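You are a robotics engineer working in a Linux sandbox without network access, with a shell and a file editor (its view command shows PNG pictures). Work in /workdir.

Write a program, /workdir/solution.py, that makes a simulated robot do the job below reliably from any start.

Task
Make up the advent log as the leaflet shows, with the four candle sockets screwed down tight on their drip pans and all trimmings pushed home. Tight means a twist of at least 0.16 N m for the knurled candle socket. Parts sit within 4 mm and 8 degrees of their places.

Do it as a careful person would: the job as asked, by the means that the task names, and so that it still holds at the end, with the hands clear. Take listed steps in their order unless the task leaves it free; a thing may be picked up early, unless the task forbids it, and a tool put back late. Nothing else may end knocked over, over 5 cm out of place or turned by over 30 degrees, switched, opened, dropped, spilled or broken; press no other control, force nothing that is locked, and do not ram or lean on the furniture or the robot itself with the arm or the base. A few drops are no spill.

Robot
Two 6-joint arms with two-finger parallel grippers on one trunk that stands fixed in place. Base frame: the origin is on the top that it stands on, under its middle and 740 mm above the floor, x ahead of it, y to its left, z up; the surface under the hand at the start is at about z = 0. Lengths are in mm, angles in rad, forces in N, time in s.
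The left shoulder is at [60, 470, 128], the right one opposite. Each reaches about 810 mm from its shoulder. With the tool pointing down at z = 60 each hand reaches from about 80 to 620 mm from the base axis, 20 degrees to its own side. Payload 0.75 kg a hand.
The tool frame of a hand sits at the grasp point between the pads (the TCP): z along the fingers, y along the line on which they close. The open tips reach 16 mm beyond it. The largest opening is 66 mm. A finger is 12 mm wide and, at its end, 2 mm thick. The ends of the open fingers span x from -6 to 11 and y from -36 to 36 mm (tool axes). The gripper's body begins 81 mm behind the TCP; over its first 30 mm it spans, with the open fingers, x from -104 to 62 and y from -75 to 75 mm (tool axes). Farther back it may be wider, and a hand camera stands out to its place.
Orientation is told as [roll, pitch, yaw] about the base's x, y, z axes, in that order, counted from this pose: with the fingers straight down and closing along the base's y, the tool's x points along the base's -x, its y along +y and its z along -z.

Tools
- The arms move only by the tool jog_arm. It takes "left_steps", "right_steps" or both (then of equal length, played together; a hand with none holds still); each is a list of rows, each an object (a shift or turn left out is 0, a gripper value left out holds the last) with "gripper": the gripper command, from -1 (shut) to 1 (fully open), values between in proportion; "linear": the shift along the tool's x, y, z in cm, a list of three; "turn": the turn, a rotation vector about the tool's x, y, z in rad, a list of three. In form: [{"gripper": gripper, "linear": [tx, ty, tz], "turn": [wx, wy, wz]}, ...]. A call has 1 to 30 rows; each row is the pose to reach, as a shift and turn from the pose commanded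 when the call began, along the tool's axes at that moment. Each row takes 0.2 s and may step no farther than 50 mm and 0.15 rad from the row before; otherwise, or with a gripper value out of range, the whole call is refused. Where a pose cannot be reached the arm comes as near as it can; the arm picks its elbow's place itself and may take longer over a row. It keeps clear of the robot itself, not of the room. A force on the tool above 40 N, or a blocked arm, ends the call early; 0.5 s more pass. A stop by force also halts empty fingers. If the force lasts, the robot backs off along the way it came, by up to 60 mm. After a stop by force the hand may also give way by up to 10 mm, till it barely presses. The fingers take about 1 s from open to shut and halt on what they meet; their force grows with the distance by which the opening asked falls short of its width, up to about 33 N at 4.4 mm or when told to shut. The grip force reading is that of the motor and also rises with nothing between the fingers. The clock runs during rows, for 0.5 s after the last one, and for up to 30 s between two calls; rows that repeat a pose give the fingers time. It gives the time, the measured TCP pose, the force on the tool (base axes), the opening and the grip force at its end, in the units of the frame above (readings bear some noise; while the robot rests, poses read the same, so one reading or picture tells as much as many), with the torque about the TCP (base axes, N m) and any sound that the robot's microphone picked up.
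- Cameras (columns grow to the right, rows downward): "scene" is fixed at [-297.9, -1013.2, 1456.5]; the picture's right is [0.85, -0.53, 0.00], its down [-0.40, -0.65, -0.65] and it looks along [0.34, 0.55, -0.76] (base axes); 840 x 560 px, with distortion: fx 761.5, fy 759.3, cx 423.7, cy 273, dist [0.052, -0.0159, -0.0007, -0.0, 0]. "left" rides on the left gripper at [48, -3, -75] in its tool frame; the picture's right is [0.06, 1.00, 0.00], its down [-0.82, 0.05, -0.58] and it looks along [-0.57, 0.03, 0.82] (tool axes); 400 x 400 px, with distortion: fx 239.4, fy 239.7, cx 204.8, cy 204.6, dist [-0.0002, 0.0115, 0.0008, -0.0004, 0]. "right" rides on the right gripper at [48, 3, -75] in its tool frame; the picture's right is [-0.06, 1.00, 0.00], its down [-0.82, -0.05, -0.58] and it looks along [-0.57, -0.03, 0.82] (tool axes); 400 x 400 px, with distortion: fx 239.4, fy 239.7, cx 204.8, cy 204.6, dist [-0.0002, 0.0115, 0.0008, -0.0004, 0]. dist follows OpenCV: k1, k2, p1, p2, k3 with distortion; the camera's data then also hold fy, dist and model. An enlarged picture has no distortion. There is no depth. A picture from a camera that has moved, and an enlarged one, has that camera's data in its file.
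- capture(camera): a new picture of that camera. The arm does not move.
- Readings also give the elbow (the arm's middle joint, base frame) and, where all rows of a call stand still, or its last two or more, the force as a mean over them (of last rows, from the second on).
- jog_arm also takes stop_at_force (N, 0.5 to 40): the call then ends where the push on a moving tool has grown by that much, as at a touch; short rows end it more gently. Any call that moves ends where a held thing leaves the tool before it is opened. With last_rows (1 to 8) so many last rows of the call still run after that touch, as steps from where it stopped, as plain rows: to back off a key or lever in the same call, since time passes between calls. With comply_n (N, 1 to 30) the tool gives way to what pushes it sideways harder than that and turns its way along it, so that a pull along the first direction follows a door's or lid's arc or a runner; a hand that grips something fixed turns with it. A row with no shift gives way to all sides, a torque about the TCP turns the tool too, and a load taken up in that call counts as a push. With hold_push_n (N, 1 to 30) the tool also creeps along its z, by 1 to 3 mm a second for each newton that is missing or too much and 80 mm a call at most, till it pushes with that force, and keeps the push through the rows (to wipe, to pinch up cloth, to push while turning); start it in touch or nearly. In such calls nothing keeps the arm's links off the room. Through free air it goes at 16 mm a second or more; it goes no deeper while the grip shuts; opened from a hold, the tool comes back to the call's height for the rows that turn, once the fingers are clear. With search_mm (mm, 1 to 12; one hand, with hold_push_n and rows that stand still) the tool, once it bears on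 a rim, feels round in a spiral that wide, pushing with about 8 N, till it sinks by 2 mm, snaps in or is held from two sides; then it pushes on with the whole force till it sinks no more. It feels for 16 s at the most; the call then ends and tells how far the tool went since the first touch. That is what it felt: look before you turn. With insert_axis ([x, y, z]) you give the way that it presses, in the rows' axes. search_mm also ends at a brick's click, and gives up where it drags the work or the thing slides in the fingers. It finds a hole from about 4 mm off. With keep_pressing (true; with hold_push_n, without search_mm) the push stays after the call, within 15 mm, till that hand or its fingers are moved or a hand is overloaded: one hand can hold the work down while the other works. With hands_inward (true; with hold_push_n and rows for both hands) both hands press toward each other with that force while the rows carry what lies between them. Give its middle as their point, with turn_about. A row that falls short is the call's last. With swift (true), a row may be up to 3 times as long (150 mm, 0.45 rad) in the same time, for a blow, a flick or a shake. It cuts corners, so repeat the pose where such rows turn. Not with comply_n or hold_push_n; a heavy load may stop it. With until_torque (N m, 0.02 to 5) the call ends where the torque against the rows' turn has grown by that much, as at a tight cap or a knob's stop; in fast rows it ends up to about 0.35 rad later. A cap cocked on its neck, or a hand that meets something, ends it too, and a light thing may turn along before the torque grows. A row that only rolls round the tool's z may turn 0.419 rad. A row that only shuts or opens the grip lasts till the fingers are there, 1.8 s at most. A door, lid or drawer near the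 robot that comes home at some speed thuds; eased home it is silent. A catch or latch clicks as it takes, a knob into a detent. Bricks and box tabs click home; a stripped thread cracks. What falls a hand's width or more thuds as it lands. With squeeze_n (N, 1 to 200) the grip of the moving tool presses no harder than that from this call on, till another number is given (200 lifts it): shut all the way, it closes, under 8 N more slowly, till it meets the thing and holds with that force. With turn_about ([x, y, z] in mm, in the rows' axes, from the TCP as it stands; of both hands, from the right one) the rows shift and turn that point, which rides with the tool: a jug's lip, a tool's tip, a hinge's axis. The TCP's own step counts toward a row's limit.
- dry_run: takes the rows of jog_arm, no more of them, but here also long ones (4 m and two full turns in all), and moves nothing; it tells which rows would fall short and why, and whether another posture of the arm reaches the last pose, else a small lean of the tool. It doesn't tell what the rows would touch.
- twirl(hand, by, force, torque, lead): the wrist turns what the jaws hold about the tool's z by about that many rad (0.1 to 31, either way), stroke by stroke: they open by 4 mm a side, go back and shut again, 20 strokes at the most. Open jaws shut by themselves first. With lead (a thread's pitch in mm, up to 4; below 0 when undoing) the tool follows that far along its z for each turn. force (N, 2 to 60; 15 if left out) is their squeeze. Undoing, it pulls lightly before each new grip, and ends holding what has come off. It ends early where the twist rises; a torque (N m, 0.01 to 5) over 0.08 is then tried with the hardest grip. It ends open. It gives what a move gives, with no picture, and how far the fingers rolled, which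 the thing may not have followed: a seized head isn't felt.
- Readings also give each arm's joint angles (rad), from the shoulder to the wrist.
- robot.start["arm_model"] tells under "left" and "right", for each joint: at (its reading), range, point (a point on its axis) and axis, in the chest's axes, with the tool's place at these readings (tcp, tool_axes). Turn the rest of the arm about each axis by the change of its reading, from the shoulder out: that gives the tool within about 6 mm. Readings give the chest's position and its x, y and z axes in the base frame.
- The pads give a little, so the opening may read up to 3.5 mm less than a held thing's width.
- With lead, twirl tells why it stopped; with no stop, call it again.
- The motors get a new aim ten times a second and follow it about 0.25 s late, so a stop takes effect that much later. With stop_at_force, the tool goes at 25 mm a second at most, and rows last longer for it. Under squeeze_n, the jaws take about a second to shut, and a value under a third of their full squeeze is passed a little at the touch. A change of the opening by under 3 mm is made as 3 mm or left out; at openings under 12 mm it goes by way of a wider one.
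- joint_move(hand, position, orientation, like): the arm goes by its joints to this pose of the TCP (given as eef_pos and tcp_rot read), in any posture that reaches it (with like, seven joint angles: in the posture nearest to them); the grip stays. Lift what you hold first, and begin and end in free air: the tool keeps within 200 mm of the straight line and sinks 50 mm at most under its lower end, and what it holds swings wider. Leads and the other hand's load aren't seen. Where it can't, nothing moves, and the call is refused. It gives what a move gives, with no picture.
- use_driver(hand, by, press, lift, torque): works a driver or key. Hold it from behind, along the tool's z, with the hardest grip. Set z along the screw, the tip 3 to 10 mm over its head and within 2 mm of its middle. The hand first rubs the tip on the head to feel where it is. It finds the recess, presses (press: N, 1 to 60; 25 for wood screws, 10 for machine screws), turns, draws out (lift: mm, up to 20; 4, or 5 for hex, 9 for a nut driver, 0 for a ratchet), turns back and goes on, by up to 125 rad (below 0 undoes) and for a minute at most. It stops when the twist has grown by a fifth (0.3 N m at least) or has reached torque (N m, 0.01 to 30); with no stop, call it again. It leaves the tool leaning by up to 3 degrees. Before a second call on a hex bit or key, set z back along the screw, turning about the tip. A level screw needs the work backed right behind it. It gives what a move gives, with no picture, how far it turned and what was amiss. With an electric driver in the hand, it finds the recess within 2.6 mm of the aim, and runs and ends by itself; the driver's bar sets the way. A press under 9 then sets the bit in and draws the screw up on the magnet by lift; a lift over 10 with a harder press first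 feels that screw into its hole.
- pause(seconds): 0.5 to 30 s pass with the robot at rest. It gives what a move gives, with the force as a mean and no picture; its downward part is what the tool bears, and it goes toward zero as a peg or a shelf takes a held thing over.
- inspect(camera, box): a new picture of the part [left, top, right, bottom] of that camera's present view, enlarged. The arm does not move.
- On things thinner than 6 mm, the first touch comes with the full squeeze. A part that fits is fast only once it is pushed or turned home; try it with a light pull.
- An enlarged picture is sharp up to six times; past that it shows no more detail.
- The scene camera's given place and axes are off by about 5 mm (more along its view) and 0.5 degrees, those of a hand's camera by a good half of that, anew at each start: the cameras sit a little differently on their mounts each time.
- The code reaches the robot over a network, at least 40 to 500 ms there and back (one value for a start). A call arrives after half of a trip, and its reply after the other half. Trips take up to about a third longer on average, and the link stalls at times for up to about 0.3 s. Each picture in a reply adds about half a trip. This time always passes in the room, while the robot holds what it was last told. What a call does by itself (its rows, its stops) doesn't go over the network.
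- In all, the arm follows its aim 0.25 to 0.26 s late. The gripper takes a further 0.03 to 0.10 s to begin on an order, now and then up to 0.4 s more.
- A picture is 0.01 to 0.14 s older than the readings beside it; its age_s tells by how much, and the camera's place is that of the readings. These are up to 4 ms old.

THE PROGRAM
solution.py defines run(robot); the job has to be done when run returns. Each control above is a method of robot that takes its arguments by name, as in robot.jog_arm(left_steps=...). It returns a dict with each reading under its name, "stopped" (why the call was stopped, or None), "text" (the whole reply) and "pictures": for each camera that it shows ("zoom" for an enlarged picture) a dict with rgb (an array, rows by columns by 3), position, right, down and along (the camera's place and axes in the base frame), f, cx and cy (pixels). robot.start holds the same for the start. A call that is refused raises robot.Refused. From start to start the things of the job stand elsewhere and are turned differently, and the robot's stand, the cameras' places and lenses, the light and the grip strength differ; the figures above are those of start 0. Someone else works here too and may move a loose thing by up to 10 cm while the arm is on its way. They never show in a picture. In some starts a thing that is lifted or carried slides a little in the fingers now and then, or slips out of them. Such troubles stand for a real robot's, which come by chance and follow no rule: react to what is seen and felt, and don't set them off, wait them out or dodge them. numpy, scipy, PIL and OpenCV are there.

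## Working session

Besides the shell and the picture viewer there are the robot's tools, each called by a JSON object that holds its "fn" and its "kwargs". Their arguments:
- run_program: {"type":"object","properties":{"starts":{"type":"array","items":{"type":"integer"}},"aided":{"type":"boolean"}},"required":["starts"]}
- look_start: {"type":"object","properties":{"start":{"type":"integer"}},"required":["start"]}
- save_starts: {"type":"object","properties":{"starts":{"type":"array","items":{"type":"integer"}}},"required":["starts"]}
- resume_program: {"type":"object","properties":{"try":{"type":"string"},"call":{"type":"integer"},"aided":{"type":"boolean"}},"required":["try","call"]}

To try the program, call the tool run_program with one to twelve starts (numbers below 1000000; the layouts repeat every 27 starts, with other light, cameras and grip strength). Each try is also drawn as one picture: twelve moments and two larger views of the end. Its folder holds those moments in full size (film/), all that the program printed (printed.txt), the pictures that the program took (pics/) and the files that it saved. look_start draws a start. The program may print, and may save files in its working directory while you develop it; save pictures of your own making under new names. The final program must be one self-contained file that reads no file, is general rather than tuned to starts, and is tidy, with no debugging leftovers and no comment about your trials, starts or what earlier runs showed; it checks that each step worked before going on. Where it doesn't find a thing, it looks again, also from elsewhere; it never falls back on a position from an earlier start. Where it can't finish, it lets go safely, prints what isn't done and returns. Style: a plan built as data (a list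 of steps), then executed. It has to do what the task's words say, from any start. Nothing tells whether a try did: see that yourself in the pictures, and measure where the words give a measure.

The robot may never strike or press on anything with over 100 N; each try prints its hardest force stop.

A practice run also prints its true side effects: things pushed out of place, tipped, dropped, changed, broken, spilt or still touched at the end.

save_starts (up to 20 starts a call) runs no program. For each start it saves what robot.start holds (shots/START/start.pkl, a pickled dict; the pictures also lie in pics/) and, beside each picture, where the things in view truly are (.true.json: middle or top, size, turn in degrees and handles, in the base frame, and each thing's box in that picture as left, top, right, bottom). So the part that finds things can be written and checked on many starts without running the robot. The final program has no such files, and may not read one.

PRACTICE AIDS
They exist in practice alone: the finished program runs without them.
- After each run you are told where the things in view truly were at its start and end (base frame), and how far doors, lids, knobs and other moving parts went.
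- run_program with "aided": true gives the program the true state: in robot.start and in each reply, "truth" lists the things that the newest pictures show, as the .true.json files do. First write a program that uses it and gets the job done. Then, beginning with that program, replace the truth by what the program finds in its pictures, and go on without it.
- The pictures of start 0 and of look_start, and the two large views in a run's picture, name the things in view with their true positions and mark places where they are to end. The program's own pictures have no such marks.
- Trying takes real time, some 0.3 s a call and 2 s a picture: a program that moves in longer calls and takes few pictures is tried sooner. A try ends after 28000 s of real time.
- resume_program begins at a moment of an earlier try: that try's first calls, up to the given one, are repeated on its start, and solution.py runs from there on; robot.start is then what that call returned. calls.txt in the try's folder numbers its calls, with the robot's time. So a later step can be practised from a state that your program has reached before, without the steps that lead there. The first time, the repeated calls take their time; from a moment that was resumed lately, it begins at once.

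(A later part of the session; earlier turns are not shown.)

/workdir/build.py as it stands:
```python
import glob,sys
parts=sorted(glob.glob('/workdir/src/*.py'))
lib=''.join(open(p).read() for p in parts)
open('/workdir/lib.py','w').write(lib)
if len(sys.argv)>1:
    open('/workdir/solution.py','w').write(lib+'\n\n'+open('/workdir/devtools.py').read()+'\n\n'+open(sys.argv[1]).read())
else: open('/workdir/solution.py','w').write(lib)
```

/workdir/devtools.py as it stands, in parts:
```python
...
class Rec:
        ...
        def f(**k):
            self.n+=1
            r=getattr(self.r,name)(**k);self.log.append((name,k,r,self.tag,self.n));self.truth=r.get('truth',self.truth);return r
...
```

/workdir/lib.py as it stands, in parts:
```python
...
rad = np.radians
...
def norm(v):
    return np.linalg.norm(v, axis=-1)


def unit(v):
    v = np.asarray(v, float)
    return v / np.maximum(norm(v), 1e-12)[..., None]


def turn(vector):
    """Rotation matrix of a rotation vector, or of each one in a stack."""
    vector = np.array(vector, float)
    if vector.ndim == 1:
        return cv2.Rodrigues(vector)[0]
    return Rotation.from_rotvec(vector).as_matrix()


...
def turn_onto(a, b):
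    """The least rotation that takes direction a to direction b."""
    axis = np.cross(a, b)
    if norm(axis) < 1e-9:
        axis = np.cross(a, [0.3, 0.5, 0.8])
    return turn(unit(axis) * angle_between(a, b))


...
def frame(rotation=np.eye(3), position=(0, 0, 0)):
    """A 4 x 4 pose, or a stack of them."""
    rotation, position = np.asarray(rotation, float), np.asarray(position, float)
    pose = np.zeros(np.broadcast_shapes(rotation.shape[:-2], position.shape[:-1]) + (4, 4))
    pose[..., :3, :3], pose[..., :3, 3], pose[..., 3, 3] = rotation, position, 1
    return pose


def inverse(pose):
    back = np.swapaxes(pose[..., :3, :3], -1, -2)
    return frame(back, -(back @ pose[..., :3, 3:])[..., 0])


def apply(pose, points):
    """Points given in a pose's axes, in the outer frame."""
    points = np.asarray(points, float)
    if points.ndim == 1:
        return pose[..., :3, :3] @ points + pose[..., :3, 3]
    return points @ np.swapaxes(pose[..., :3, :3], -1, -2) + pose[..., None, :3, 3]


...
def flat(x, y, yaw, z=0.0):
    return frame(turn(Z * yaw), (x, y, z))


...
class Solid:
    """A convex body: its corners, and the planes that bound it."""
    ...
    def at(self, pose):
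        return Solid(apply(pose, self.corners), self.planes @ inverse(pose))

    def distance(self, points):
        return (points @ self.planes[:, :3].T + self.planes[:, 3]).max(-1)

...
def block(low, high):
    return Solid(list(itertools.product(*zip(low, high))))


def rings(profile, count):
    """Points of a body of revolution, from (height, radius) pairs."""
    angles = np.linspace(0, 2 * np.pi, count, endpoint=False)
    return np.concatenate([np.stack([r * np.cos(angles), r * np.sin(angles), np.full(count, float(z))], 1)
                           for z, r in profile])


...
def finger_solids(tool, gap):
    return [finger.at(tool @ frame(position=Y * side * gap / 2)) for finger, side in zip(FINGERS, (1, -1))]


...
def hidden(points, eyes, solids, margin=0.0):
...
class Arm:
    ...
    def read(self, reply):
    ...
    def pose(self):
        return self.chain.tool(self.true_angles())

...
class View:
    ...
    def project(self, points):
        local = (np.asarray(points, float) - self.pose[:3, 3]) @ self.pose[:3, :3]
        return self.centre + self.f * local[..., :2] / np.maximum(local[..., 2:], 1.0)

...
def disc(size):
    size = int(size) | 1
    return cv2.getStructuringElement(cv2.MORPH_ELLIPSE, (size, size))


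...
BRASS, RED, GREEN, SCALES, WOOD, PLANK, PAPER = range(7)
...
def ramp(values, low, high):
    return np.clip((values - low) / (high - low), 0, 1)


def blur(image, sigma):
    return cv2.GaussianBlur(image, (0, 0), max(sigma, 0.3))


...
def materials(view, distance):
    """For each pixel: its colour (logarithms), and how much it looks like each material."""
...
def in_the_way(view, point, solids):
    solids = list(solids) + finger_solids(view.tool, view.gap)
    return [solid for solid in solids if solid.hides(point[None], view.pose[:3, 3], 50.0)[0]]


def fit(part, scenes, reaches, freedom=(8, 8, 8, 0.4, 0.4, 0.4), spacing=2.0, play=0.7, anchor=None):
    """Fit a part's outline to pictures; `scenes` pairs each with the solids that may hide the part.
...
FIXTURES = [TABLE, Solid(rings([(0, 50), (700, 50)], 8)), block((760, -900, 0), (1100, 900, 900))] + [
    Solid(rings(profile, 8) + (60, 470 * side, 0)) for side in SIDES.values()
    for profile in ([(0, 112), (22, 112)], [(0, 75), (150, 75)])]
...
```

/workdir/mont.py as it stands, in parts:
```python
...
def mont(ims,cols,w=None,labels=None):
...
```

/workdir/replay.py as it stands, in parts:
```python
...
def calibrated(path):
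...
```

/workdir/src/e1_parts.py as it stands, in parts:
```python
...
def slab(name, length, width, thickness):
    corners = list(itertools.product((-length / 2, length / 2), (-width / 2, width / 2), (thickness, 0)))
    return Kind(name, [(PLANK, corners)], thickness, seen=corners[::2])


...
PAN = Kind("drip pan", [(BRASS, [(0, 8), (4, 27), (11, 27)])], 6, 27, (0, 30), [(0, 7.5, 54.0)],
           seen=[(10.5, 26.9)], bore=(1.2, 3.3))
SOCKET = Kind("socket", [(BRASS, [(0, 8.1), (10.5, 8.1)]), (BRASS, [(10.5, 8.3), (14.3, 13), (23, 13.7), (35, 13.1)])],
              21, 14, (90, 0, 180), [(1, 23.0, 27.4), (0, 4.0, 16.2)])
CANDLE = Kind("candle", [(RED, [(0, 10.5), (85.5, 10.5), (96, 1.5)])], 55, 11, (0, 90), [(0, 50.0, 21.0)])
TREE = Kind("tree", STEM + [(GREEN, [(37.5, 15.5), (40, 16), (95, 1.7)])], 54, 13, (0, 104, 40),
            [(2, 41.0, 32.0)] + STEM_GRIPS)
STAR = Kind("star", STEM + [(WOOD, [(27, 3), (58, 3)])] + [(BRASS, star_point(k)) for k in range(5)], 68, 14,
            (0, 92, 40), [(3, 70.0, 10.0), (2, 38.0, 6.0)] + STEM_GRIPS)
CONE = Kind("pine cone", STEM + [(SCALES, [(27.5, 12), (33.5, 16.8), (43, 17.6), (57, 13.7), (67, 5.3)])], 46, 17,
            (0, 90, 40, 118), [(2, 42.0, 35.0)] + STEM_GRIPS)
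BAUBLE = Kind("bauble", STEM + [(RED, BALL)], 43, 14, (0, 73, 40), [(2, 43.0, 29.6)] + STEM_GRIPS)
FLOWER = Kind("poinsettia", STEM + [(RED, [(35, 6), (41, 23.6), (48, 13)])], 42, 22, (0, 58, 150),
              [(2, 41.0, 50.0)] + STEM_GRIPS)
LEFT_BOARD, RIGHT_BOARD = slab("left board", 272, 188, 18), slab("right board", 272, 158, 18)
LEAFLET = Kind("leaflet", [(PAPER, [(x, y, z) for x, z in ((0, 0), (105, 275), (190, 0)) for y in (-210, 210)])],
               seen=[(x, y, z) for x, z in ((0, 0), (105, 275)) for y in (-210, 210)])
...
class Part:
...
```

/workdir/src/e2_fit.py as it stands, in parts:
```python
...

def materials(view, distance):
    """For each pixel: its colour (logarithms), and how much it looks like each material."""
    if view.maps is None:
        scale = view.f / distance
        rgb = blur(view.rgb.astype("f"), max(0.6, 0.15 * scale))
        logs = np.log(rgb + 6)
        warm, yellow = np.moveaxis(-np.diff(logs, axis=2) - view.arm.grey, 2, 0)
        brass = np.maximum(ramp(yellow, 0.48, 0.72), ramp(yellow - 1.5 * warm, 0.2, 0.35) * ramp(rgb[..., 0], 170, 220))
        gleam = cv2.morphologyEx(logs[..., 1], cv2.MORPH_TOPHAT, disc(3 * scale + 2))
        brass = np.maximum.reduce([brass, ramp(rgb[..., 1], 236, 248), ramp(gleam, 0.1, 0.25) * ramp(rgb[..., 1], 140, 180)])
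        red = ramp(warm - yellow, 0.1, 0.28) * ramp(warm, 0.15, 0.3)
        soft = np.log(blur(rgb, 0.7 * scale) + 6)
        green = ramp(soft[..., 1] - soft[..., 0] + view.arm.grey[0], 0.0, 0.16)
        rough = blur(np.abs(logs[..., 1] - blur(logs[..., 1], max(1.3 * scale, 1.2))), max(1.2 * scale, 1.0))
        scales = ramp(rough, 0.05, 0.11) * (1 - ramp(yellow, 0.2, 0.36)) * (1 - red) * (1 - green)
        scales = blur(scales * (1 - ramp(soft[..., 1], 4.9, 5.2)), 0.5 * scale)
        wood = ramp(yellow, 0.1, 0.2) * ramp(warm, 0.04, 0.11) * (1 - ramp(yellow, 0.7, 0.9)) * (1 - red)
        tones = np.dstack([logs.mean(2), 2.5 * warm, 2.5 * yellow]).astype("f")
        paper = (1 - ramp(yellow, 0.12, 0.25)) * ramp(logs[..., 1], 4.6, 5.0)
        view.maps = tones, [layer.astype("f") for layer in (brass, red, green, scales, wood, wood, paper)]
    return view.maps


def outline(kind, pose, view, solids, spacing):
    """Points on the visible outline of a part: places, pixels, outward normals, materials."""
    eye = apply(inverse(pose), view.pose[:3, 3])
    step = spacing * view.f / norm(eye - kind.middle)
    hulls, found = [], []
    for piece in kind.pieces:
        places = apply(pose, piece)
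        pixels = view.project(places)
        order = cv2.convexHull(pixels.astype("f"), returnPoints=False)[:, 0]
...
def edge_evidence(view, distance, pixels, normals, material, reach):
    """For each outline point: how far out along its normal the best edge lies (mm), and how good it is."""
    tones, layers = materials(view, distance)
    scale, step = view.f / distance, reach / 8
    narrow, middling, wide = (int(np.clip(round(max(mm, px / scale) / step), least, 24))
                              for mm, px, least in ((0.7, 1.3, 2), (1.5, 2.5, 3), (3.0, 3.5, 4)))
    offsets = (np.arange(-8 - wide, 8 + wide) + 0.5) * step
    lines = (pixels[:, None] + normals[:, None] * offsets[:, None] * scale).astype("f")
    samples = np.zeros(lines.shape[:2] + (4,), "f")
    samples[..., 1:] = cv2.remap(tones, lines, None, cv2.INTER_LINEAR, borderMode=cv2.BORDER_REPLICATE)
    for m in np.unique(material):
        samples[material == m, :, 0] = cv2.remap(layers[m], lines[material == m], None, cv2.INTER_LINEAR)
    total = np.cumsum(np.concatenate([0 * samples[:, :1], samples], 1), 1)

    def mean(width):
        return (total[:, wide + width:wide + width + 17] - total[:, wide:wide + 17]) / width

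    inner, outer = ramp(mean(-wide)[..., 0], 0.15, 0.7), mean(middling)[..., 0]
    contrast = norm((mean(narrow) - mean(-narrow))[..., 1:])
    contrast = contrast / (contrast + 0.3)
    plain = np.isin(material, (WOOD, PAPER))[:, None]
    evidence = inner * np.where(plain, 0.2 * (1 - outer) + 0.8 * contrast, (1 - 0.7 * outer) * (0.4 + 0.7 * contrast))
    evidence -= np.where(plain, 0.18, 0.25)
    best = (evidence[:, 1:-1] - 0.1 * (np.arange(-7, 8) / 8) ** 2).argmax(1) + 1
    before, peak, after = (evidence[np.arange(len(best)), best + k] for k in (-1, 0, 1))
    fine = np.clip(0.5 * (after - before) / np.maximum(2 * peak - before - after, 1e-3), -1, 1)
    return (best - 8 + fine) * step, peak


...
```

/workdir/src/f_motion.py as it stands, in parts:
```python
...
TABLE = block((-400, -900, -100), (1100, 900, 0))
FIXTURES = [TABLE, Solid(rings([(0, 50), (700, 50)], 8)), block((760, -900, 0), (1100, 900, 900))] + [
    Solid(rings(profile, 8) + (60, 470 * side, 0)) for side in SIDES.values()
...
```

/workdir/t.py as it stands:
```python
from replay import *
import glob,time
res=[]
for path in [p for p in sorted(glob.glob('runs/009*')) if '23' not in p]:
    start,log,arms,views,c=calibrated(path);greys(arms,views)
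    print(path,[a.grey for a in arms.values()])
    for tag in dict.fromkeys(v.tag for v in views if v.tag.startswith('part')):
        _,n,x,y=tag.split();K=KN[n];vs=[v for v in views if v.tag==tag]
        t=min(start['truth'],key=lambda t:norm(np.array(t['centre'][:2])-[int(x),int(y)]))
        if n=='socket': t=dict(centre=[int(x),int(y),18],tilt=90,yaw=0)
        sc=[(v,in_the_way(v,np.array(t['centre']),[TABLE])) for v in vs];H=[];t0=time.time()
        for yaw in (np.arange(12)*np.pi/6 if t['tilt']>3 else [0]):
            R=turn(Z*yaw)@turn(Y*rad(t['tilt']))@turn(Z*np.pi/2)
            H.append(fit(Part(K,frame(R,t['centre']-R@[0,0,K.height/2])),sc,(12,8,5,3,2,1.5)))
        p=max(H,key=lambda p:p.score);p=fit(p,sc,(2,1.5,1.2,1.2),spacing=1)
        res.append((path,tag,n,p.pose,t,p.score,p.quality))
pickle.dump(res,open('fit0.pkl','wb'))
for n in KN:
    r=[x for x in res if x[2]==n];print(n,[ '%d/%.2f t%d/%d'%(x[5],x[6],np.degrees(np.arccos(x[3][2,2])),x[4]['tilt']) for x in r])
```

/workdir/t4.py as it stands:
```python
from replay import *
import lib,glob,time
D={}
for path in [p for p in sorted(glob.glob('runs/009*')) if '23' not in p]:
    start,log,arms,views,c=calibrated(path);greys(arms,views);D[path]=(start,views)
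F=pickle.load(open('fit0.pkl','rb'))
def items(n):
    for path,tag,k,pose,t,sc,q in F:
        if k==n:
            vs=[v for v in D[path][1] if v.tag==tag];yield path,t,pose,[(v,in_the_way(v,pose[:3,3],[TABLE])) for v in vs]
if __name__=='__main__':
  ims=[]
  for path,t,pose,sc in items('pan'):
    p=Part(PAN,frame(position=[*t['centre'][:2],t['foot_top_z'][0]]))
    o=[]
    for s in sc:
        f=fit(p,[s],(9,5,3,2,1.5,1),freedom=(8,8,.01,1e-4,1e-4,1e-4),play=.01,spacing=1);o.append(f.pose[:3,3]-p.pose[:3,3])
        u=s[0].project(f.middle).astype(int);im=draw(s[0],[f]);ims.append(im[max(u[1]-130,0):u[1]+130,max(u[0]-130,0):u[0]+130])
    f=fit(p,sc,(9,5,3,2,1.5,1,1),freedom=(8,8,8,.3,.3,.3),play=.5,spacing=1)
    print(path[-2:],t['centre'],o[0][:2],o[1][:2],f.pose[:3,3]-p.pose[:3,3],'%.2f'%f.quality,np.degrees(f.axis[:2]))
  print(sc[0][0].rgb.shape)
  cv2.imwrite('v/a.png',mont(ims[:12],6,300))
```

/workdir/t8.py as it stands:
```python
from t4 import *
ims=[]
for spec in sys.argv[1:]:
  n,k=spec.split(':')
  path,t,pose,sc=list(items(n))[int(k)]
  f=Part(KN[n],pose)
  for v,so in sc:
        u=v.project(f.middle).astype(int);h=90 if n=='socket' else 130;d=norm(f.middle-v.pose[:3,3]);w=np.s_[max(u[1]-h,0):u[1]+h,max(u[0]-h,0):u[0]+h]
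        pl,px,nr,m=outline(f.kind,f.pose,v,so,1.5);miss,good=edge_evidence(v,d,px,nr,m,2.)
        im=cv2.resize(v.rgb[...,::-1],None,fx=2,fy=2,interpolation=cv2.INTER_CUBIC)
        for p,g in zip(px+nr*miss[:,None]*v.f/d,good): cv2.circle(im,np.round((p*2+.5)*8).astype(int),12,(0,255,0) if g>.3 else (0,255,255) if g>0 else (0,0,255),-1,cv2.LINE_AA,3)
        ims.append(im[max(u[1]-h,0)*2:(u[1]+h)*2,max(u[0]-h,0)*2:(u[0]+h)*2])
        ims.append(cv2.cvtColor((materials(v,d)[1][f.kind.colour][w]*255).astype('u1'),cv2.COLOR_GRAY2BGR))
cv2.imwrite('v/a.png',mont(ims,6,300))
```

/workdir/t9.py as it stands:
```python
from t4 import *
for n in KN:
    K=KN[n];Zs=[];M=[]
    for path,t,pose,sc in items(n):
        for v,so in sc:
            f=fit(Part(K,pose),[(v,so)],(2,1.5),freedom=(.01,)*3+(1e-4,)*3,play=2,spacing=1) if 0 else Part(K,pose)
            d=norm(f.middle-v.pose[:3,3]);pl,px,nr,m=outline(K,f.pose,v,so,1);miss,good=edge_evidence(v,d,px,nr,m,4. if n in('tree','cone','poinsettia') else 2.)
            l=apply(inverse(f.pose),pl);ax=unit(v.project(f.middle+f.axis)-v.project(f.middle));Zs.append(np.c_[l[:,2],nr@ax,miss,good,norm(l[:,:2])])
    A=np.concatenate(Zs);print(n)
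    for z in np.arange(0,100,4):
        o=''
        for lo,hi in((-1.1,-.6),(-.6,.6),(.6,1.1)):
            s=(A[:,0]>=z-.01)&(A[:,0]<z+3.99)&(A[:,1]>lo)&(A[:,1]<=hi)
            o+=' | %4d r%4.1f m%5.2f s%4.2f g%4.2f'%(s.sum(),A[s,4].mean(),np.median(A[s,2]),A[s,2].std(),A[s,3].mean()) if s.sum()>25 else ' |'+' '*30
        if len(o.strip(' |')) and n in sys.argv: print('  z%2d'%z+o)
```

```bash
cd /workdir && python3 - <<'E'
s=open('src/e1_parts.py').read()
s=s.replace('slab("left board", 272, 188, 18), slab("right board", 272, 158, 18)','slab("left board", 275, 192, 18), slab("right board", 275, 168, 18)').replace('(105, 275)','(122, 260)').replace('(190, 0)','(200, 0)')
open('src/e1_parts.py','w').write(s)
E
cat > src/e3_survey.py <<'E'


# ------------------------------------------------------------------ finding

UPRIGHT = (6, 6, 6, 1e-3, 1e-3, 0.4)
LEVELS = np.array([10.0, 25, 40, 55, 70])


def unhidden(view):
    """Which pixels the fingers leave free."""
    free = np.ones(view.rgb.shape[:2], "u1")
    for finger in finger_solids(view.tool, view.gap):
        corners = np.clip(view.project(finger.corners), -2e4, 2e4)
        cv2.fillConvexPoly(free, cv2.convexHull(corners.astype("i")), 0)
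    return cv2.erode(free, disc(7)).astype("f")


def colour_votes(views, grid):
    """For each point of a grid: how much it looks like brass, red, green and scales in the pictures."""
    total, weights = np.zeros(grid.shape[:-1] + (4,), "f"), np.full(grid.shape[:-1], 0.3, "f")
    for view in views:
        layers, free = np.dstack(materials(view, view.pose[2, 3])[1][:4]), unhidden(view)
        for level, points in enumerate(grid):
            pixels = view.project(points).astype("f")
            weight = cv2.remap(free, pixels, None, cv2.INTER_NEAREST) * unit(view.pose[:3, 3] - points)[..., 2] ** 3
            total[level] += cv2.remap(layers, pixels, None, cv2.INTER_LINEAR) * weight[..., None]
            weights[level] += weight
    return total / weights[..., None]


def scenes_of(point, views, solids, most=5):
    """The pictures that show a point best, each with the solids that may hide things near it."""
    ranked = []
    for view in views:
        pixel, line = view.project(point), view.pose[:3, 3] - point
        if np.all((pixel > 15) & (pixel < len(view.rgb) - 15)):
            near = in_the_way(view, point, solids)
            if not hidden(point[None], view.pose[:3, 3], [solid for solid in near if solid.distance(point) > 0])[0]:
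                ranked.append((norm(line) / view.f / (0.5 + unit(line)[2]), view, near))
    return [entry[1:] for entry in sorted(ranked, key=lambda entry: entry[0])[:most]]


def upright(part):
    rotation = turn_onto(part.axis, Z) @ part.pose[:3, :3]
    return Part(part.kind, frame(rotation, part.middle - part.kind.middle), part.score, part.quality)


def refine(part, scenes, reaches=(4, 3, 2, 1.5), spacing=1.5):
    """Fit closely; what is nearly upright is taken to stand straight."""
    part = fit(part, scenes, reaches, spacing=spacing)
    if part.tilt < (0.4 if part.kind is CONE else 0.12):
        part = fit(upright(part), scenes, reaches[-2:], UPRIGHT, spacing)
    return part


def recognise(kind, point, scenes):
    """The best fit of a kind near a point, out of all the ways in which it may rest."""
    tries = []
    for tilt in kind.rests:
        count = 10 if tilt % 180 else 8 if kind is STAR else 1
        for yaw in np.arange(count) * (2 if tilt else 1) * np.pi / count:
            rotation = turn(Z * yaw) @ turn(X * rad(tilt))
            tries.append(Part(kind, frame(rotation, point - rotation @ kind.middle)))
    for reaches, keep in (((10, 7), 8), ((6, 4), 3), ((4, 3), 1)):
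        tries = [fit(part, scenes[:3 if keep > 3 else None], reaches, (8, 8, 8, 0.2, 0.2, 0.3), 3.0) for part in tries]
        tries = sorted(tries, key=lambda part: -part.score)[:keep]
    return refine(tries[0], scenes, (3, 2.5, 2), 2.0)


def find_parts(wanted, views, solids, known, centre, reach):
    """Up to so many parts of each kind, within `reach` of `centre` and apart from the known ones."""
    xs, ys = (np.arange(c - r, c + r, 4.0) for c, r in zip(centre, reach))
    grid = np.stack(np.meshgrid(xs, ys, LEVELS, indexing="ij"), -1).transpose(2, 0, 1, 3)
    votes = colour_votes(views, grid)
    for solid in solids + [solid for part in known for solid in part.solids]:
        near = np.all((grid > solid.low - 6) & (grid < solid.high + 6), -1)
        near[near] = solid.distance(grid[near]) < 3
        votes[near] = 0
    found = []
    for kind, count in wanted.items():
        soft = np.array([blur(level[..., kind.colour], kind.size / 8) for level in votes])
        best = soft.max(0)
        peaks = np.argwhere((best == ndimage.maximum_filter(best, 7)) & (best > 0.2))
        for i, j in sorted(peaks, key=lambda peak: -best[tuple(peak)])[:12] if count else []:
            point = grid[soft[:, i, j].argmax(), i, j]
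            scenes = scenes_of(point, views, solids)
            if len(scenes) > 1:
                found.append(recognise(kind, point, scenes))
    chosen = []
    for part in sorted(found, key=lambda part: -part.quality):
        room = wanted[part.kind] > sum(other.kind is part.kind for other in chosen)
        if room and part.quality > 0.1 and not any(overlap(part, other) for other in chosen + known):
            chosen.append(part)
    return chosen


def overlap(part, other):
    return min(min(solid.distance(a.middle) for solid in b.solids) for a, b in ((part, other), (other, part))) < 4


def find_fixture(kind, x, y, views):
    """Where a board or the leaflet stands, not far from (x, y)."""
    part = Part(kind, flat(x, y, 0))
    scenes = [(view, finger_solids(view.tool, view.gap)) for view in views
              if apply(inverse(view.pose) @ part.pose, kind.corners)[:, 2].min() > 30]
    tries = [fit(Part(kind, flat(x + dx, y + dy, 0)), scenes, (40, 30, 20, 12, 8, 5, 3, 3),
                 (50, 50, 0.01, 1e-4, 1e-4, 0.15), 8.0, 1.0) for dx, dy in ((0, 0), (-40, 40), (40, 40), (40, -40), (-40, -40))]
    return max(tries, key=lambda part: part.score)
E
python3 build.py; cat > t11.py <<'E'
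from t4 import *
W={PAN:4,SOCKET:4,CANDLE:4,TREE:2,STAR:1,CONE:2,BAUBLE:2,FLOWER:1}
for path,(start,views) in D.items():
    t0=time.time();V=[v for v in views if v.tag in('survey','cal')]
    for v in V: materials(v,v.pose[2,3])
    c=calibrated(path)[4];y=c.log[1,3]
    fx=[find_fixture(K,x,y+dy,V) for K,x,dy in ((LEFT_BOARD,364,345),(RIGHT_BOARD,364,-323),(LEAFLET,528,0))]
    S=FIXTURES+[s for f in fx for s in f.solids]+[block((-76,-201,-36),(76,201,0)).at(c.log),block((205,y-750,0),(530,y-425,80)),block((280,y+460,0),(490,y+700,60))]
    t1=time.time();P=find_parts(W,V,S,[],(390,y),(350,530));print(path,'%.1f %.1f s'%(t1-t0,time.time()-t1),len(P))
    off=np.median([min((apply(p.pose,Z*p.kind.height/2)-t['centre'] for t in start['truth']),key=norm) for p in P],0)*[1,1,0]
    for K in W:
        o=''
        for p in P:
            if p.kind is K:
                m=apply(p.pose,Z*K.height/2)-off;t=min(start['truth'],key=lambda t:norm(m-t['centre']));d=norm(m-t['centre'])
                o+=' | q%.2f '%p.quality+('d%.0f t%d/%d'%(d,np.degrees(p.tilt),t['tilt']) if d<15 and K.name.split()[-1] in t['name'] else '?(%d %d %d) t%d'%(*m,np.degrees(p.tilt)))
        print('  ',K.name,o)
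E
python3 t11.py
```

```text
runs/009_start0 3.3 22.4 s 19
   drip pan  | q0.50 d6 t0/0 | q0.50 d4 t0/0 | q0.44 d4 t0/0 | q0.42 d3 t0/0
   socket  | q0.51 ?(426 363 30) t88 | q0.42 ?(553 322 11) t90 | q0.38 ?(225 217 10) t89 | q0.32 ?(190 400 14) t97
   candle  | q0.52 d5 t0/0 | q0.45 d4 t0/0 | q0.38 d3 t0/0 | q0.34 d5 t0/0
   tree  | q0.43 d1 t105/105
   star  | q0.29 d1 t92/92
   pine cone  | q0.22 d1 t0/0 | q0.21 ?(546 0 51) t120
   bauble  | q0.46 d4 t71/73 | q0.43 d1 t75/73
   poinsettia  | q0.31 d4 t12/0
runs/009_start10 3.3 21.0 s 20
   drip pan  | q0.49 d7 t0/0 | q0.42 d4 t0/0 | q0.41 d4 t0/0 | q0.41 d5 t0/0
   socket  | q0.44 ?(354 324 30) t89 | q0.36 ?(243 131 10) t94 | q0.32 ?(533 259 11) t90 | q0.15 ?(248 468 12) t96
   candle  | q0.49 d3 t0/0 | q0.48 d5 t0/0 | q0.38 d3 t0/0 | q0.36 d2 t0/0
   tree  | q0.41 d1 t106/104 | q0.39 d2 t105/105
   star  | q0.32 d2 t91/92
   pine cone  | q0.30 d2 t90/90 | q0.24 ?(10 27 58) t126
   bauble  | q0.44 d3 t72/73 | q0.41 d3 t71/73
   poinsettia  | q0.40 d3 t7/0
runs/009_start19 3.2 19.9 s 19
   drip pan  | q0.47 d4 t0/0 | q0.46 d3 t0/0 | q0.46 d4 t0/0 | q0.44 d5 t0/0
   socket  | q0.46 d3 t88/90 | q0.32 ?(270 91 10) t93 | q0.30 ?(555 288 12) t89 | q0.26 ?(198 394 10) t72
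   candle  | q0.46 d4 t0/0 | q0.45 d6 t0/0 | q0.34 d3 t0/0 | q0.31 d4 t0/0
   tree  | q0.38 d1 t105/104 | q0.29 d2 t0/0
   star  | q0.33 d1 t0/0
   pine cone  | q0.12 ?(82 -383 10) t93
   bauble  | q0.42 d2 t73/73 | q0.39 d2 t43/41
   poinsettia  | q0.28 ?(176 -357 28) t19
runs/009_start20 3.4 19.6 s 20
   drip pan  | q0.45 d4 t0/0 | q0.43 d5 t0/0 | q0.42 d2 t0/0 | q0.42 d4 t0/0
   socket  | q0.39 ?(191 392 14) t100 | q0.39 d4 t89/90 | q0.34 ?(493 142 10) t86 | q0.32 ?(542 441 11) t91
   candle  | q0.49 d4 t0/0 | q0.43 d7 t0/0 | q0.34 d3 t0/0 | q0.34 d4 t0/0
   tree  | q0.41 d2 t105/105 | q0.38 d1 t105/104
   star  | q0.34 d1 t91/92
   pine cone  | q0.26 ?(6 -28 61) t112 | q0.23 d1 t0/0
   bauble  | q0.51 d2 t0/0 | q0.47 ?(214 -76 13) t73
   poinsettia  | q0.35 d1 t55/58
runs/009_start25 3.3 20.3 s 20
   drip pan  | q0.43 d7 t0/0 | q0.42 d7 t0/0 | q0.41 d5 t0/0 | q0.37 d4 t0/0
   socket  | q0.40 ?(428 224 13) t89 | q0.32 ?(251 208 8) t85 | q0.28 ?(239 145 11) t94 | q0.25 ?(176 263 12) t79
   candle  | q0.50 d3 t0/0 | q0.46 d4 t0/0 | q0.35 d3 t0/0 | q0.32 d3 t0/0
   tree  | q0.40 d2 t105/104 | q0.38 d2 t0/0
   star  | q0.36 d1 t0/0
   pine cone  | q0.21 d2 t35/37 | q0.11 ?(34 -4 66) t79
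   bauble  | q0.44 d2 t72/73 | q0.43 d2 t73/73
   poinsettia  | q0.35 d8 t25/0
```

```bash
cd /workdir && cat > t12.py <<'E'
from t4 import *
def scl(view,distance):
        scale = view.f / distance
        rgb = blur(view.rgb.astype("f"), max(0.6, 0.15 * scale))
        logs = np.log(rgb + 6)
        soft=np.log(blur(rgb,1.0*scale)+6)
        warm, yellow = np.moveaxis(-np.diff(soft, axis=2) - view.arm.grey, 2, 0).astype('f')
        g=blur(logs[...,1],.45*scale);gy,gx=np.gradient(g*max(scale,1));s=max(2.2*scale,1.6)
        xx,yy,xy=blur(gx*gx,s),blur(gy*gy,s),blur(gx*gy,s)
        rough=np.sqrt(np.maximum((xx+yy)/2-np.hypot((xx-yy)/2,xy),0))
        red = ramp(warm - yellow, 0.1, 0.28) * ramp(warm, 0.15, 0.3)
        green=ramp(-warm,0,.16)
        return rough,ramp(rough,.04,.085)*(1-ramp(yellow,.2,.36))*(1-red)*(1-green)*(1-ramp(soft[...,1],4.8,5.15))
ims=[]
for path,(start,views) in list(D.items())[1:4]:
    for t in start['truth']:
        if 'cone' in t['name']:
            P=np.array(t['centre'])
            vs=[v for v,_ in scenes_of(P,[v for v in views if v.tag=='survey'],[],1)]+[v for v,_ in scenes_of(P,views,[],1)]
            for v in vs:
                d=norm(v.pose[:3,3]-P);u=v.project(P).astype(int);h=int(55*v.f/d);w=np.s_[max(u[1]-h,0):u[1]+h,max(u[0]-h,0):u[0]+h];r,m=scl(v,d)
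                ims+=[cv2.resize(x,(200,200)) for x in [v.rgb[w][...,::-1]]+[cv2.cvtColor(np.clip(a[w],0,255).astype('u1'),cv2.COLOR_GRAY2BGR) for a in (r*1500,m*255)]]
cv2.imwrite('v/a.png',mont(ims,6))
E
python3 t12.py
```

```text
(no output)
```

View /workdir/v/a.png

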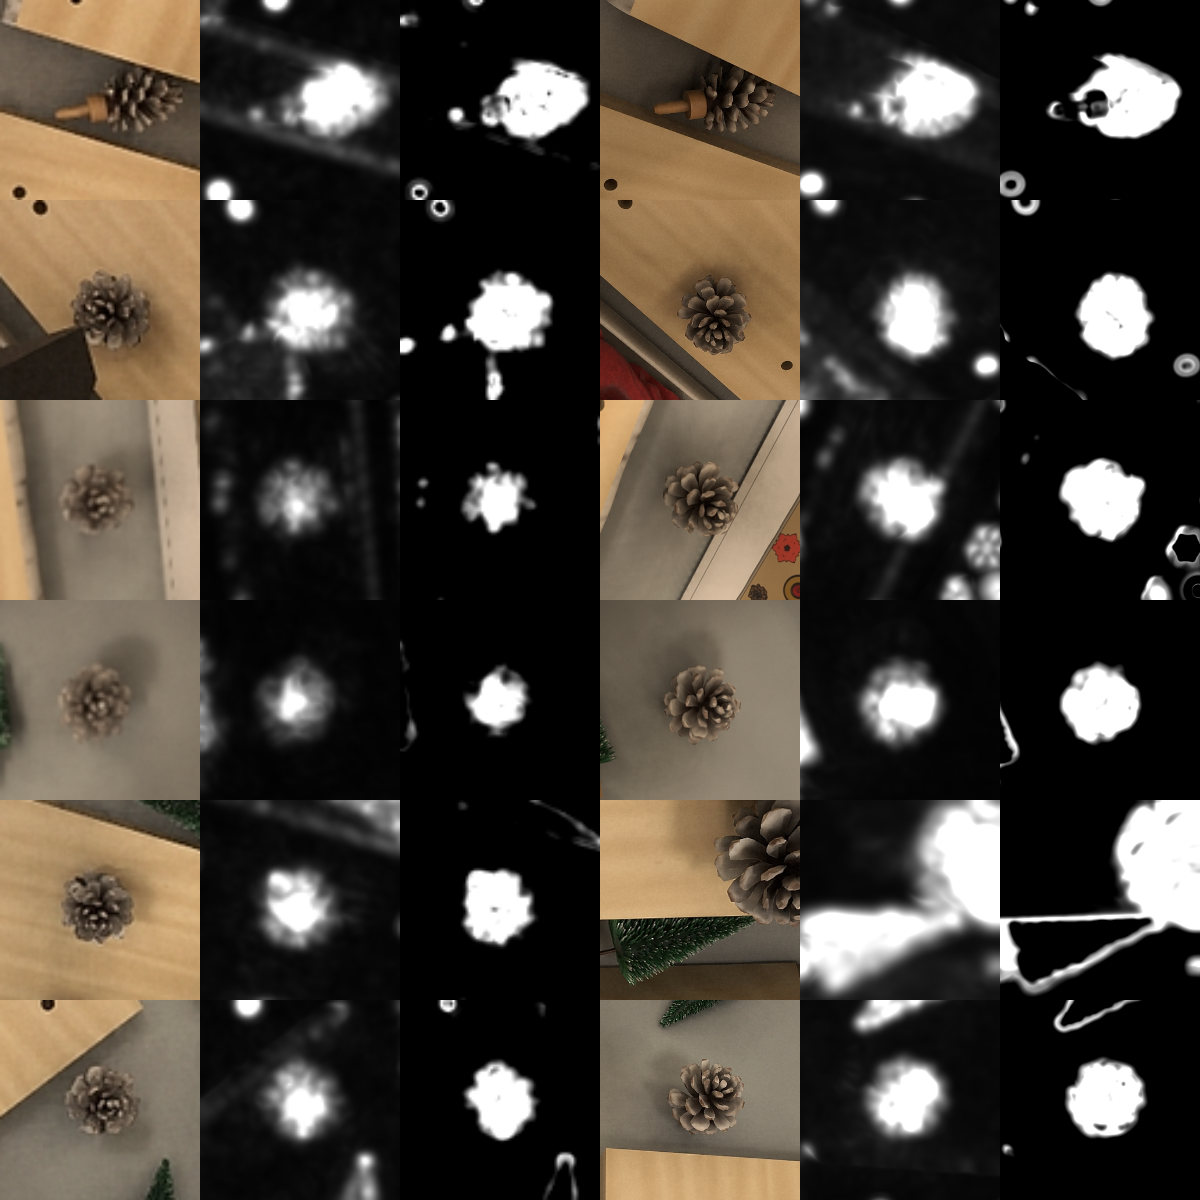

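```bash
cd /workdir && python3 - <<'E'
s=open('src/e2_fit.py').read()
a=s.index('def materials');b=s.index('def outline')
s=s[:a]+'''def tints(logs, view):
    """Red over green, and green over blue, without the camera's cast."""
    return np.moveaxis(-np.diff(logs, axis=2) - view.arm.grey, 2, 0).astype("f")


def roughness(grey, scale):
    """Texture that runs both ways, so that plain edges do not count."""
    down, across = np.gradient(blur(grey, 0.45 * scale) * max(scale, 1))
    xx, yy, xy = (blur(product, max(2.2 * scale, 1.6)) for product in (across ** 2, down ** 2, across * down))
    return np.sqrt(np.maximum((xx + yy) / 2 - np.hypot((xx - yy) / 2, xy), 0)) / np.clip(scale / 1.3, 0.55, 1)


def materials(view, distance):
    """For each pixel: its tones, and how much it looks like each material."""
    if view.maps is None:
        scale = float(view.f / distance)
        rgb = blur(view.rgb.astype("f"), max(0.6, 0.15 * scale))
        logs, soft = np.log(rgb + 6), np.log(blur(rgb, 0.8 * scale) + 6)
        (warm, yellow), (soft_warm, soft_yellow) = tints(logs, view), tints(soft, view)
        gleam = cv2.morphologyEx(logs[..., 1], cv2.MORPH_TOPHAT, disc(3 * scale + 2))
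        brass = np.maximum.reduce([ramp(yellow, 0.48, 0.72), ramp(rgb[..., 1], 236, 248),
                                   ramp(yellow - 1.5 * warm, 0.2, 0.35) * ramp(rgb[..., 0], 170, 220),
                                   ramp(gleam, 0.1, 0.25) * ramp(rgb[..., 1], 140, 180)])
        red = ramp(warm - yellow, 0.1, 0.28) * ramp(warm, 0.15, 0.3)
        green = ramp(-soft_warm, 0.0, 0.16)
        scales = (ramp(roughness(logs[..., 1], scale), 0.04, 0.085) * (1 - ramp(soft_yellow, 0.2, 0.36))
                  * (1 - blur(red, 0.8 * scale)) * (1 - green) * (1 - ramp(soft[..., 1], 4.9, 5.2)))
        scales = cv2.morphologyEx(scales.astype("f"), cv2.MORPH_OPEN, disc(6 * scale))
        wood = ramp(yellow, 0.1, 0.2) * ramp(warm, 0.04, 0.11) * (1 - ramp(yellow, 0.7, 0.9)) * (1 - red)
        paper = (1 - ramp(yellow, 0.12, 0.25)) * ramp(logs[..., 1], 4.6, 5.0)
        tones = np.dstack([logs.mean(2), 2.5 * warm, 2.5 * yellow])
        view.maps = tones, [layer.astype("f") for layer in (brass, red, green, scales, wood, wood, paper)]
    return view.maps


'''+s[b:]
open('src/e2_fit.py','w').write(s)
E
python3 build.py; sed -i 's/(390,y),(350,530)/(400,y),(350,530)/' t11.py; python3 t11.py | grep -E 'runs|cone|tree'; python3 t.py | grep -E '^cone|^tree'
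```

```text
runs/009_start0 2.8 19.6 s 19
   tree  | q0.43 d1 t105/105
   pine cone  | q0.17 ?(33 4 61) t72 | q0.16 d7 t43/0
runs/009_start10 3.0 19.2 s 20
   tree  | q0.41 d1 t106/104 | q0.39 d2 t105/105
   pine cone  | q0.20 d3 t86/90 | q0.14 ?(32 2 59) t65
runs/009_start19 3.0 18.6 s 20
   tree  | q0.38 d1 t105/104 | q0.29 d2 t0/0
   pine cone  | q0.18 d1 t0/0 | q0.18 d3 t0/0
runs/009_start20 3.3 17.7 s 20
   tree  | q0.41 d2 t105/105 | q0.38 d1 t105/104
   pine cone  | q0.13 ?(36 -7 64) t38 | q0.13 d14 t94/0
runs/009_start25 2.8 19.0 s 20
   tree  | q0.40 d2 t105/104 | q0.38 d2 t0/0
   pine cone  | q0.24 d1 t0/0 | q0.19 ?(394 -198 36) t70
tree ['104/0.48 t104/105', '100/0.48 t104/104', '107/0.49 t104/104', '93/0.44 t104/105', '44/0.30 t0/0', '94/0.43 t104/104', '110/0.46 t103/104', '107/0.45 t104/105', '57/0.38 t0/0', '104/0.46 t105/104']
cone ['23/0.16 t12/0', '28/0.21 t4/0', '51/0.26 t86/90', '17/0.12 t8/0', '17/0.13 t0/0', '24/0.18 t0/0', '22/0.15 t15/0', '20/0.15 t3/0', '25/0.16 t50/37', '27/0.19 t5/0']
```

```bash
cd /workdir && python3 t9.py cone | grep -A16 '^cone' | head -16; python3 t8.py cone:0 cone:2 cone:3 cone:4 cone:8 cone:6
```

```text
cone
  z 0 |   88 r 2.1 m-0.18 s1.70 g0.19 |   77 r 2.8 m-0.21 s1.20 g0.18 |                              
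  z 4 |                               |   71 r 3.0 m-0.16 s1.10 g0.27 |                              
  z 8 |                               |   49 r 3.0 m 0.28 s1.39 g0.30 |                              
  z16 |  102 r 7.4 m 0.34 s1.38 g0.26 |   48 r 6.8 m 0.33 s0.98 g0.29 |                              
  z24 |  104 r12.0 m 1.92 s1.82 g0.25 |                               |   31 r 7.4 m 0.11 s0.41 g0.57
  z28 |   49 r13.9 m 1.75 s1.61 g0.18 |                               |                              
  z32 |  484 r16.7 m 1.49 s1.47 g0.23 |  239 r16.8 m 0.82 s1.79 g0.23 |                              
  z36 |                               |  106 r17.2 m 0.87 s1.72 g0.23 |                              
  z40 |                               |  334 r17.5 m 0.79 s1.48 g0.25 |                              
  z44 |                               |  116 r16.8 m 0.71 s1.39 g0.26 |                              
  z48 |                               |  110 r15.6 m 0.72 s1.50 g0.23 |                              
  z52 |                               |  117 r14.5 m 0.41 s1.45 g0.25 |                              
  z56 |                               |  126 r13.7 m 0.61 s1.27 g0.29 |  358 r13.5 m 0.45 s1.06 g0.27
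  z60 |                               |                               |   83 r 9.5 m 0.88 s1.63 g0.28
  z64 |                               |                               |  166 r 5.7 m 0.23 s1.35 g0.34
```

View /workdir/v/a.png

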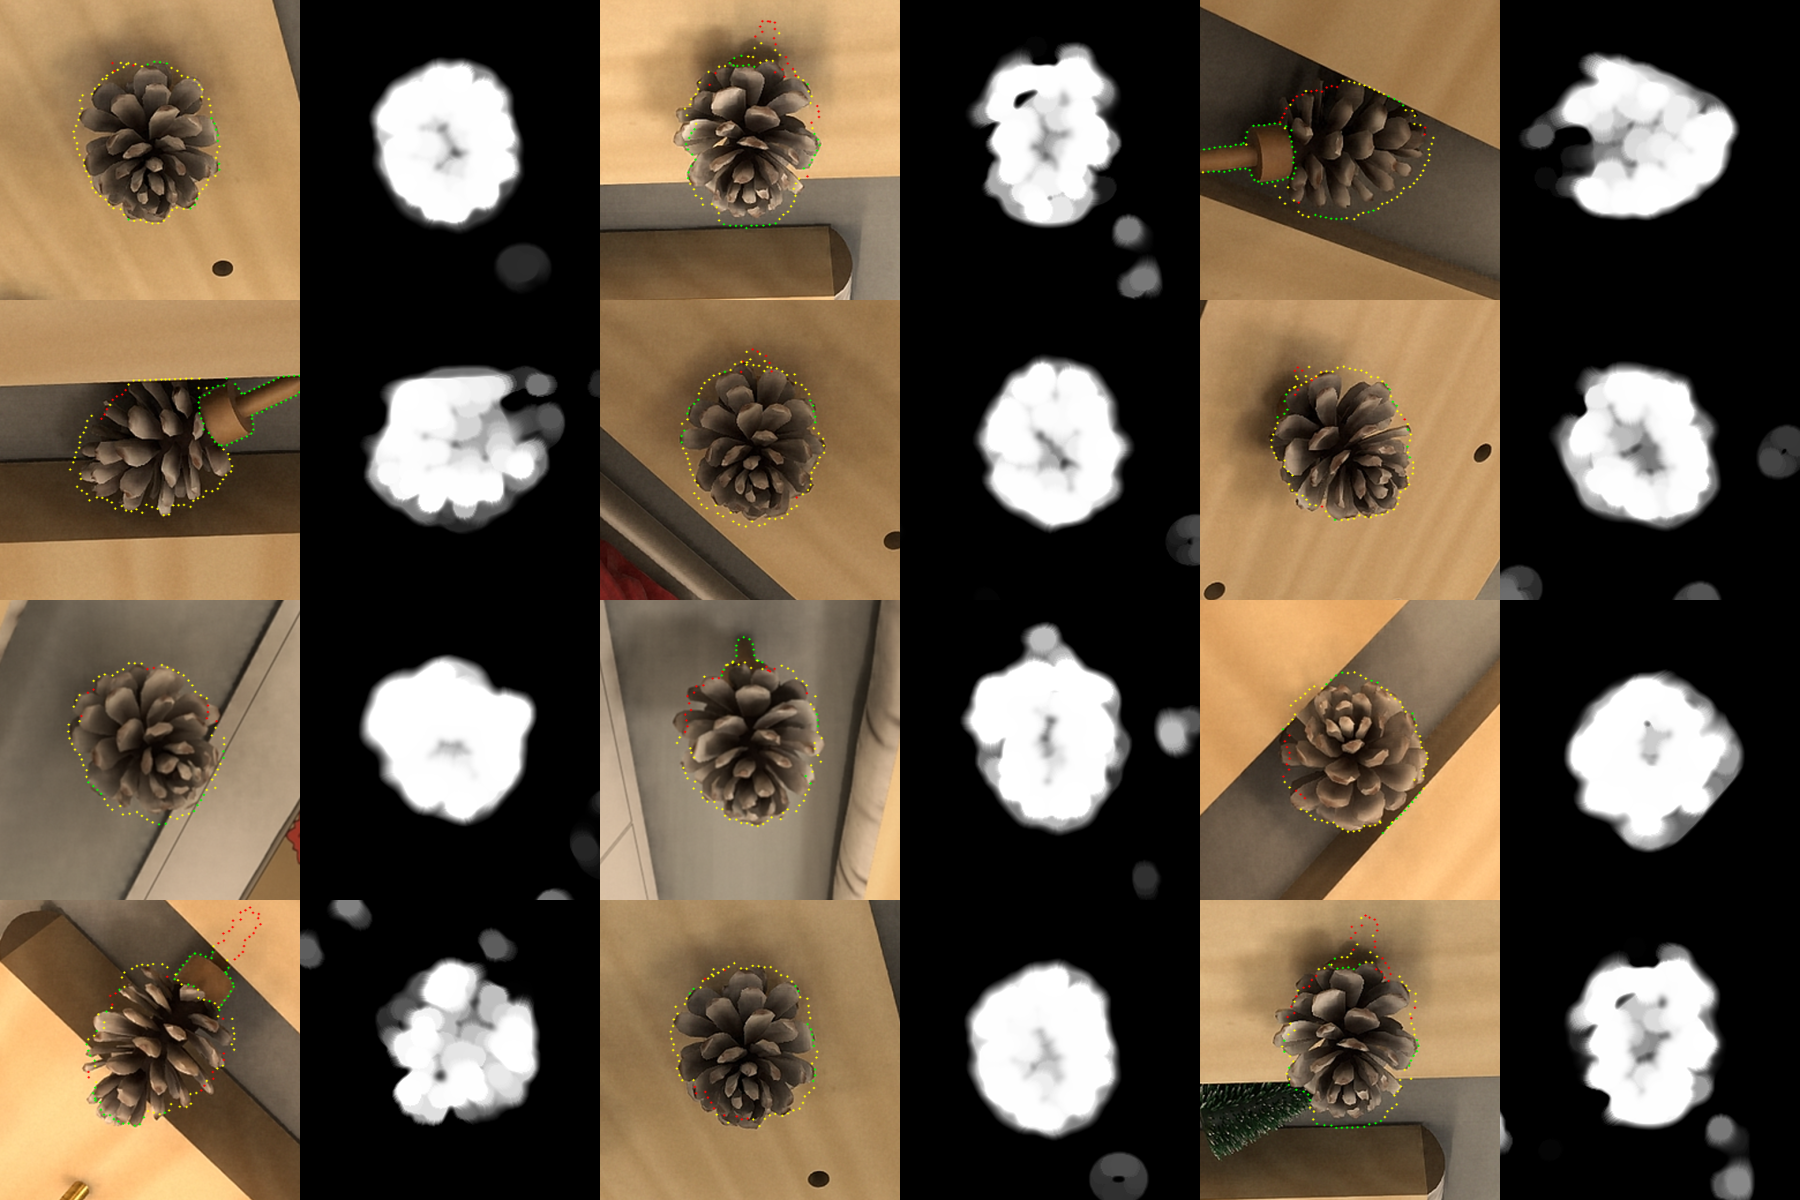

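```bash
cd /workdir && python3 - <<'E'
s=open('src/e2_fit.py').read()
s=s.replace('''        scales = cv2.morphologyEx(scales.astype("f"), cv2.MORPH_OPEN, disc(6 * scale))
''','''        scales = cv2.erode(ramp(scales, 0.1, 0.7).astype("f"), disc(3 * scale - 1))
''')
s=s.replace('''    contrast = contrast / (contrast + 0.3)
''','''    contrast = np.where((material == SCALES)[:, None], 0.6, contrast / (contrast + 0.3))
''')
open('src/e2_fit.py','w').write(s)
s=open('src/f_motion.py').read()
s=s.replace("Solid(rings([(0, 50), (700, 50)], 8)), block((760,","Solid(rings([(0, 56), (700, 56)], 8)), block((745,")
open('src/f_motion.py','w').write(s)
E
python3 build.py;  python3 t11.py | grep -E 'runs|cone'; python3 t.py | grep -E '^cone';python3 t9.py cone | grep -A16 '^cone' | tail -11
```

```text
runs/009_start0 3.6 23.8 s 19
   pine cone  | q0.36 ?(27 -19 56) t40 | q0.24 d11 t54/0
runs/009_start10 3.7 20.4 s 20
   pine cone  | q0.43 ?(26 5 56) t112 | q0.38 ?(20 -27 49) t66
runs/009_start19 3.1 22.9 s 19
   pine cone  | q0.36 d1 t0/0 | q0.32 ?(466 -359 39) t42
runs/009_start20 3.6 21.9 s 20
   pine cone  | q0.23 ?(219 -80 -15) t46 | q0.23 d13 t59/0
runs/009_start25 3.8 24.0 s 20
   pine cone  | q0.28 ?(560 137 43) t51 | q0.25 d10 t62/0
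cone ['44/0.29 t14/0', '51/0.37 t2/0', '69/0.35 t87/90', '50/0.32 t17/0', '49/0.37 t1/0', '58/0.42 t1/0', '47/0.32 t14/0', '55/0.41 t2/0', '43/0.26 t52/37', '52/0.37 t4/0']
  z28 |   52 r14.0 m 1.00 s1.39 g0.44 |                               |                              
  z32 |  470 r16.7 m 1.29 s1.66 g0.52 |  228 r16.8 m 0.61 s1.82 g0.48 |                              
  z36 |                               |  108 r17.2 m 0.53 s1.75 g0.49 |                              
  z40 |                               |  339 r17.5 m 0.33 s1.63 g0.52 |                              
  z44 |                               |  113 r16.8 m 0.56 s1.83 g0.47 |                              
  z48 |                               |  114 r15.7 m 0.48 s1.77 g0.46 |                              
  z52 |                               |  115 r14.6 m 0.55 s1.86 g0.51 |                              
  z56 |                               |  123 r13.7 m 0.07 s1.26 g0.54 |  327 r13.4 m-0.08 s0.92 g0.54
  z60 |                               |                               |   96 r 9.5 m 0.46 s1.36 g0.51
  z64 |                               |                               |  193 r 5.7 m-0.10 s0.98 g0.55
bauble
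```

```bash
cd /workdir && cat > t12.py <<'E'
from t4 import *
ims=[]
for path in list(D)[3:5]:
    V=[v for v in D[path][1] if v.tag=='survey']
    for v in V[10:14]+V[3:5]:
        L=materials(v,v.pose[2,3])[1];im=v.rgb[...,::-1].copy().astype('f')
        for k,c in ((3,(255,0,0)),(2,(0,255,0))): im+=(np.array(c)-im)*L[k][...,None]*.7
        ims.append(im.astype('u1'))
cv2.imwrite('v/a.png',mont(ims,4))
E
python3 t12.py
```

```text
(no output)
```

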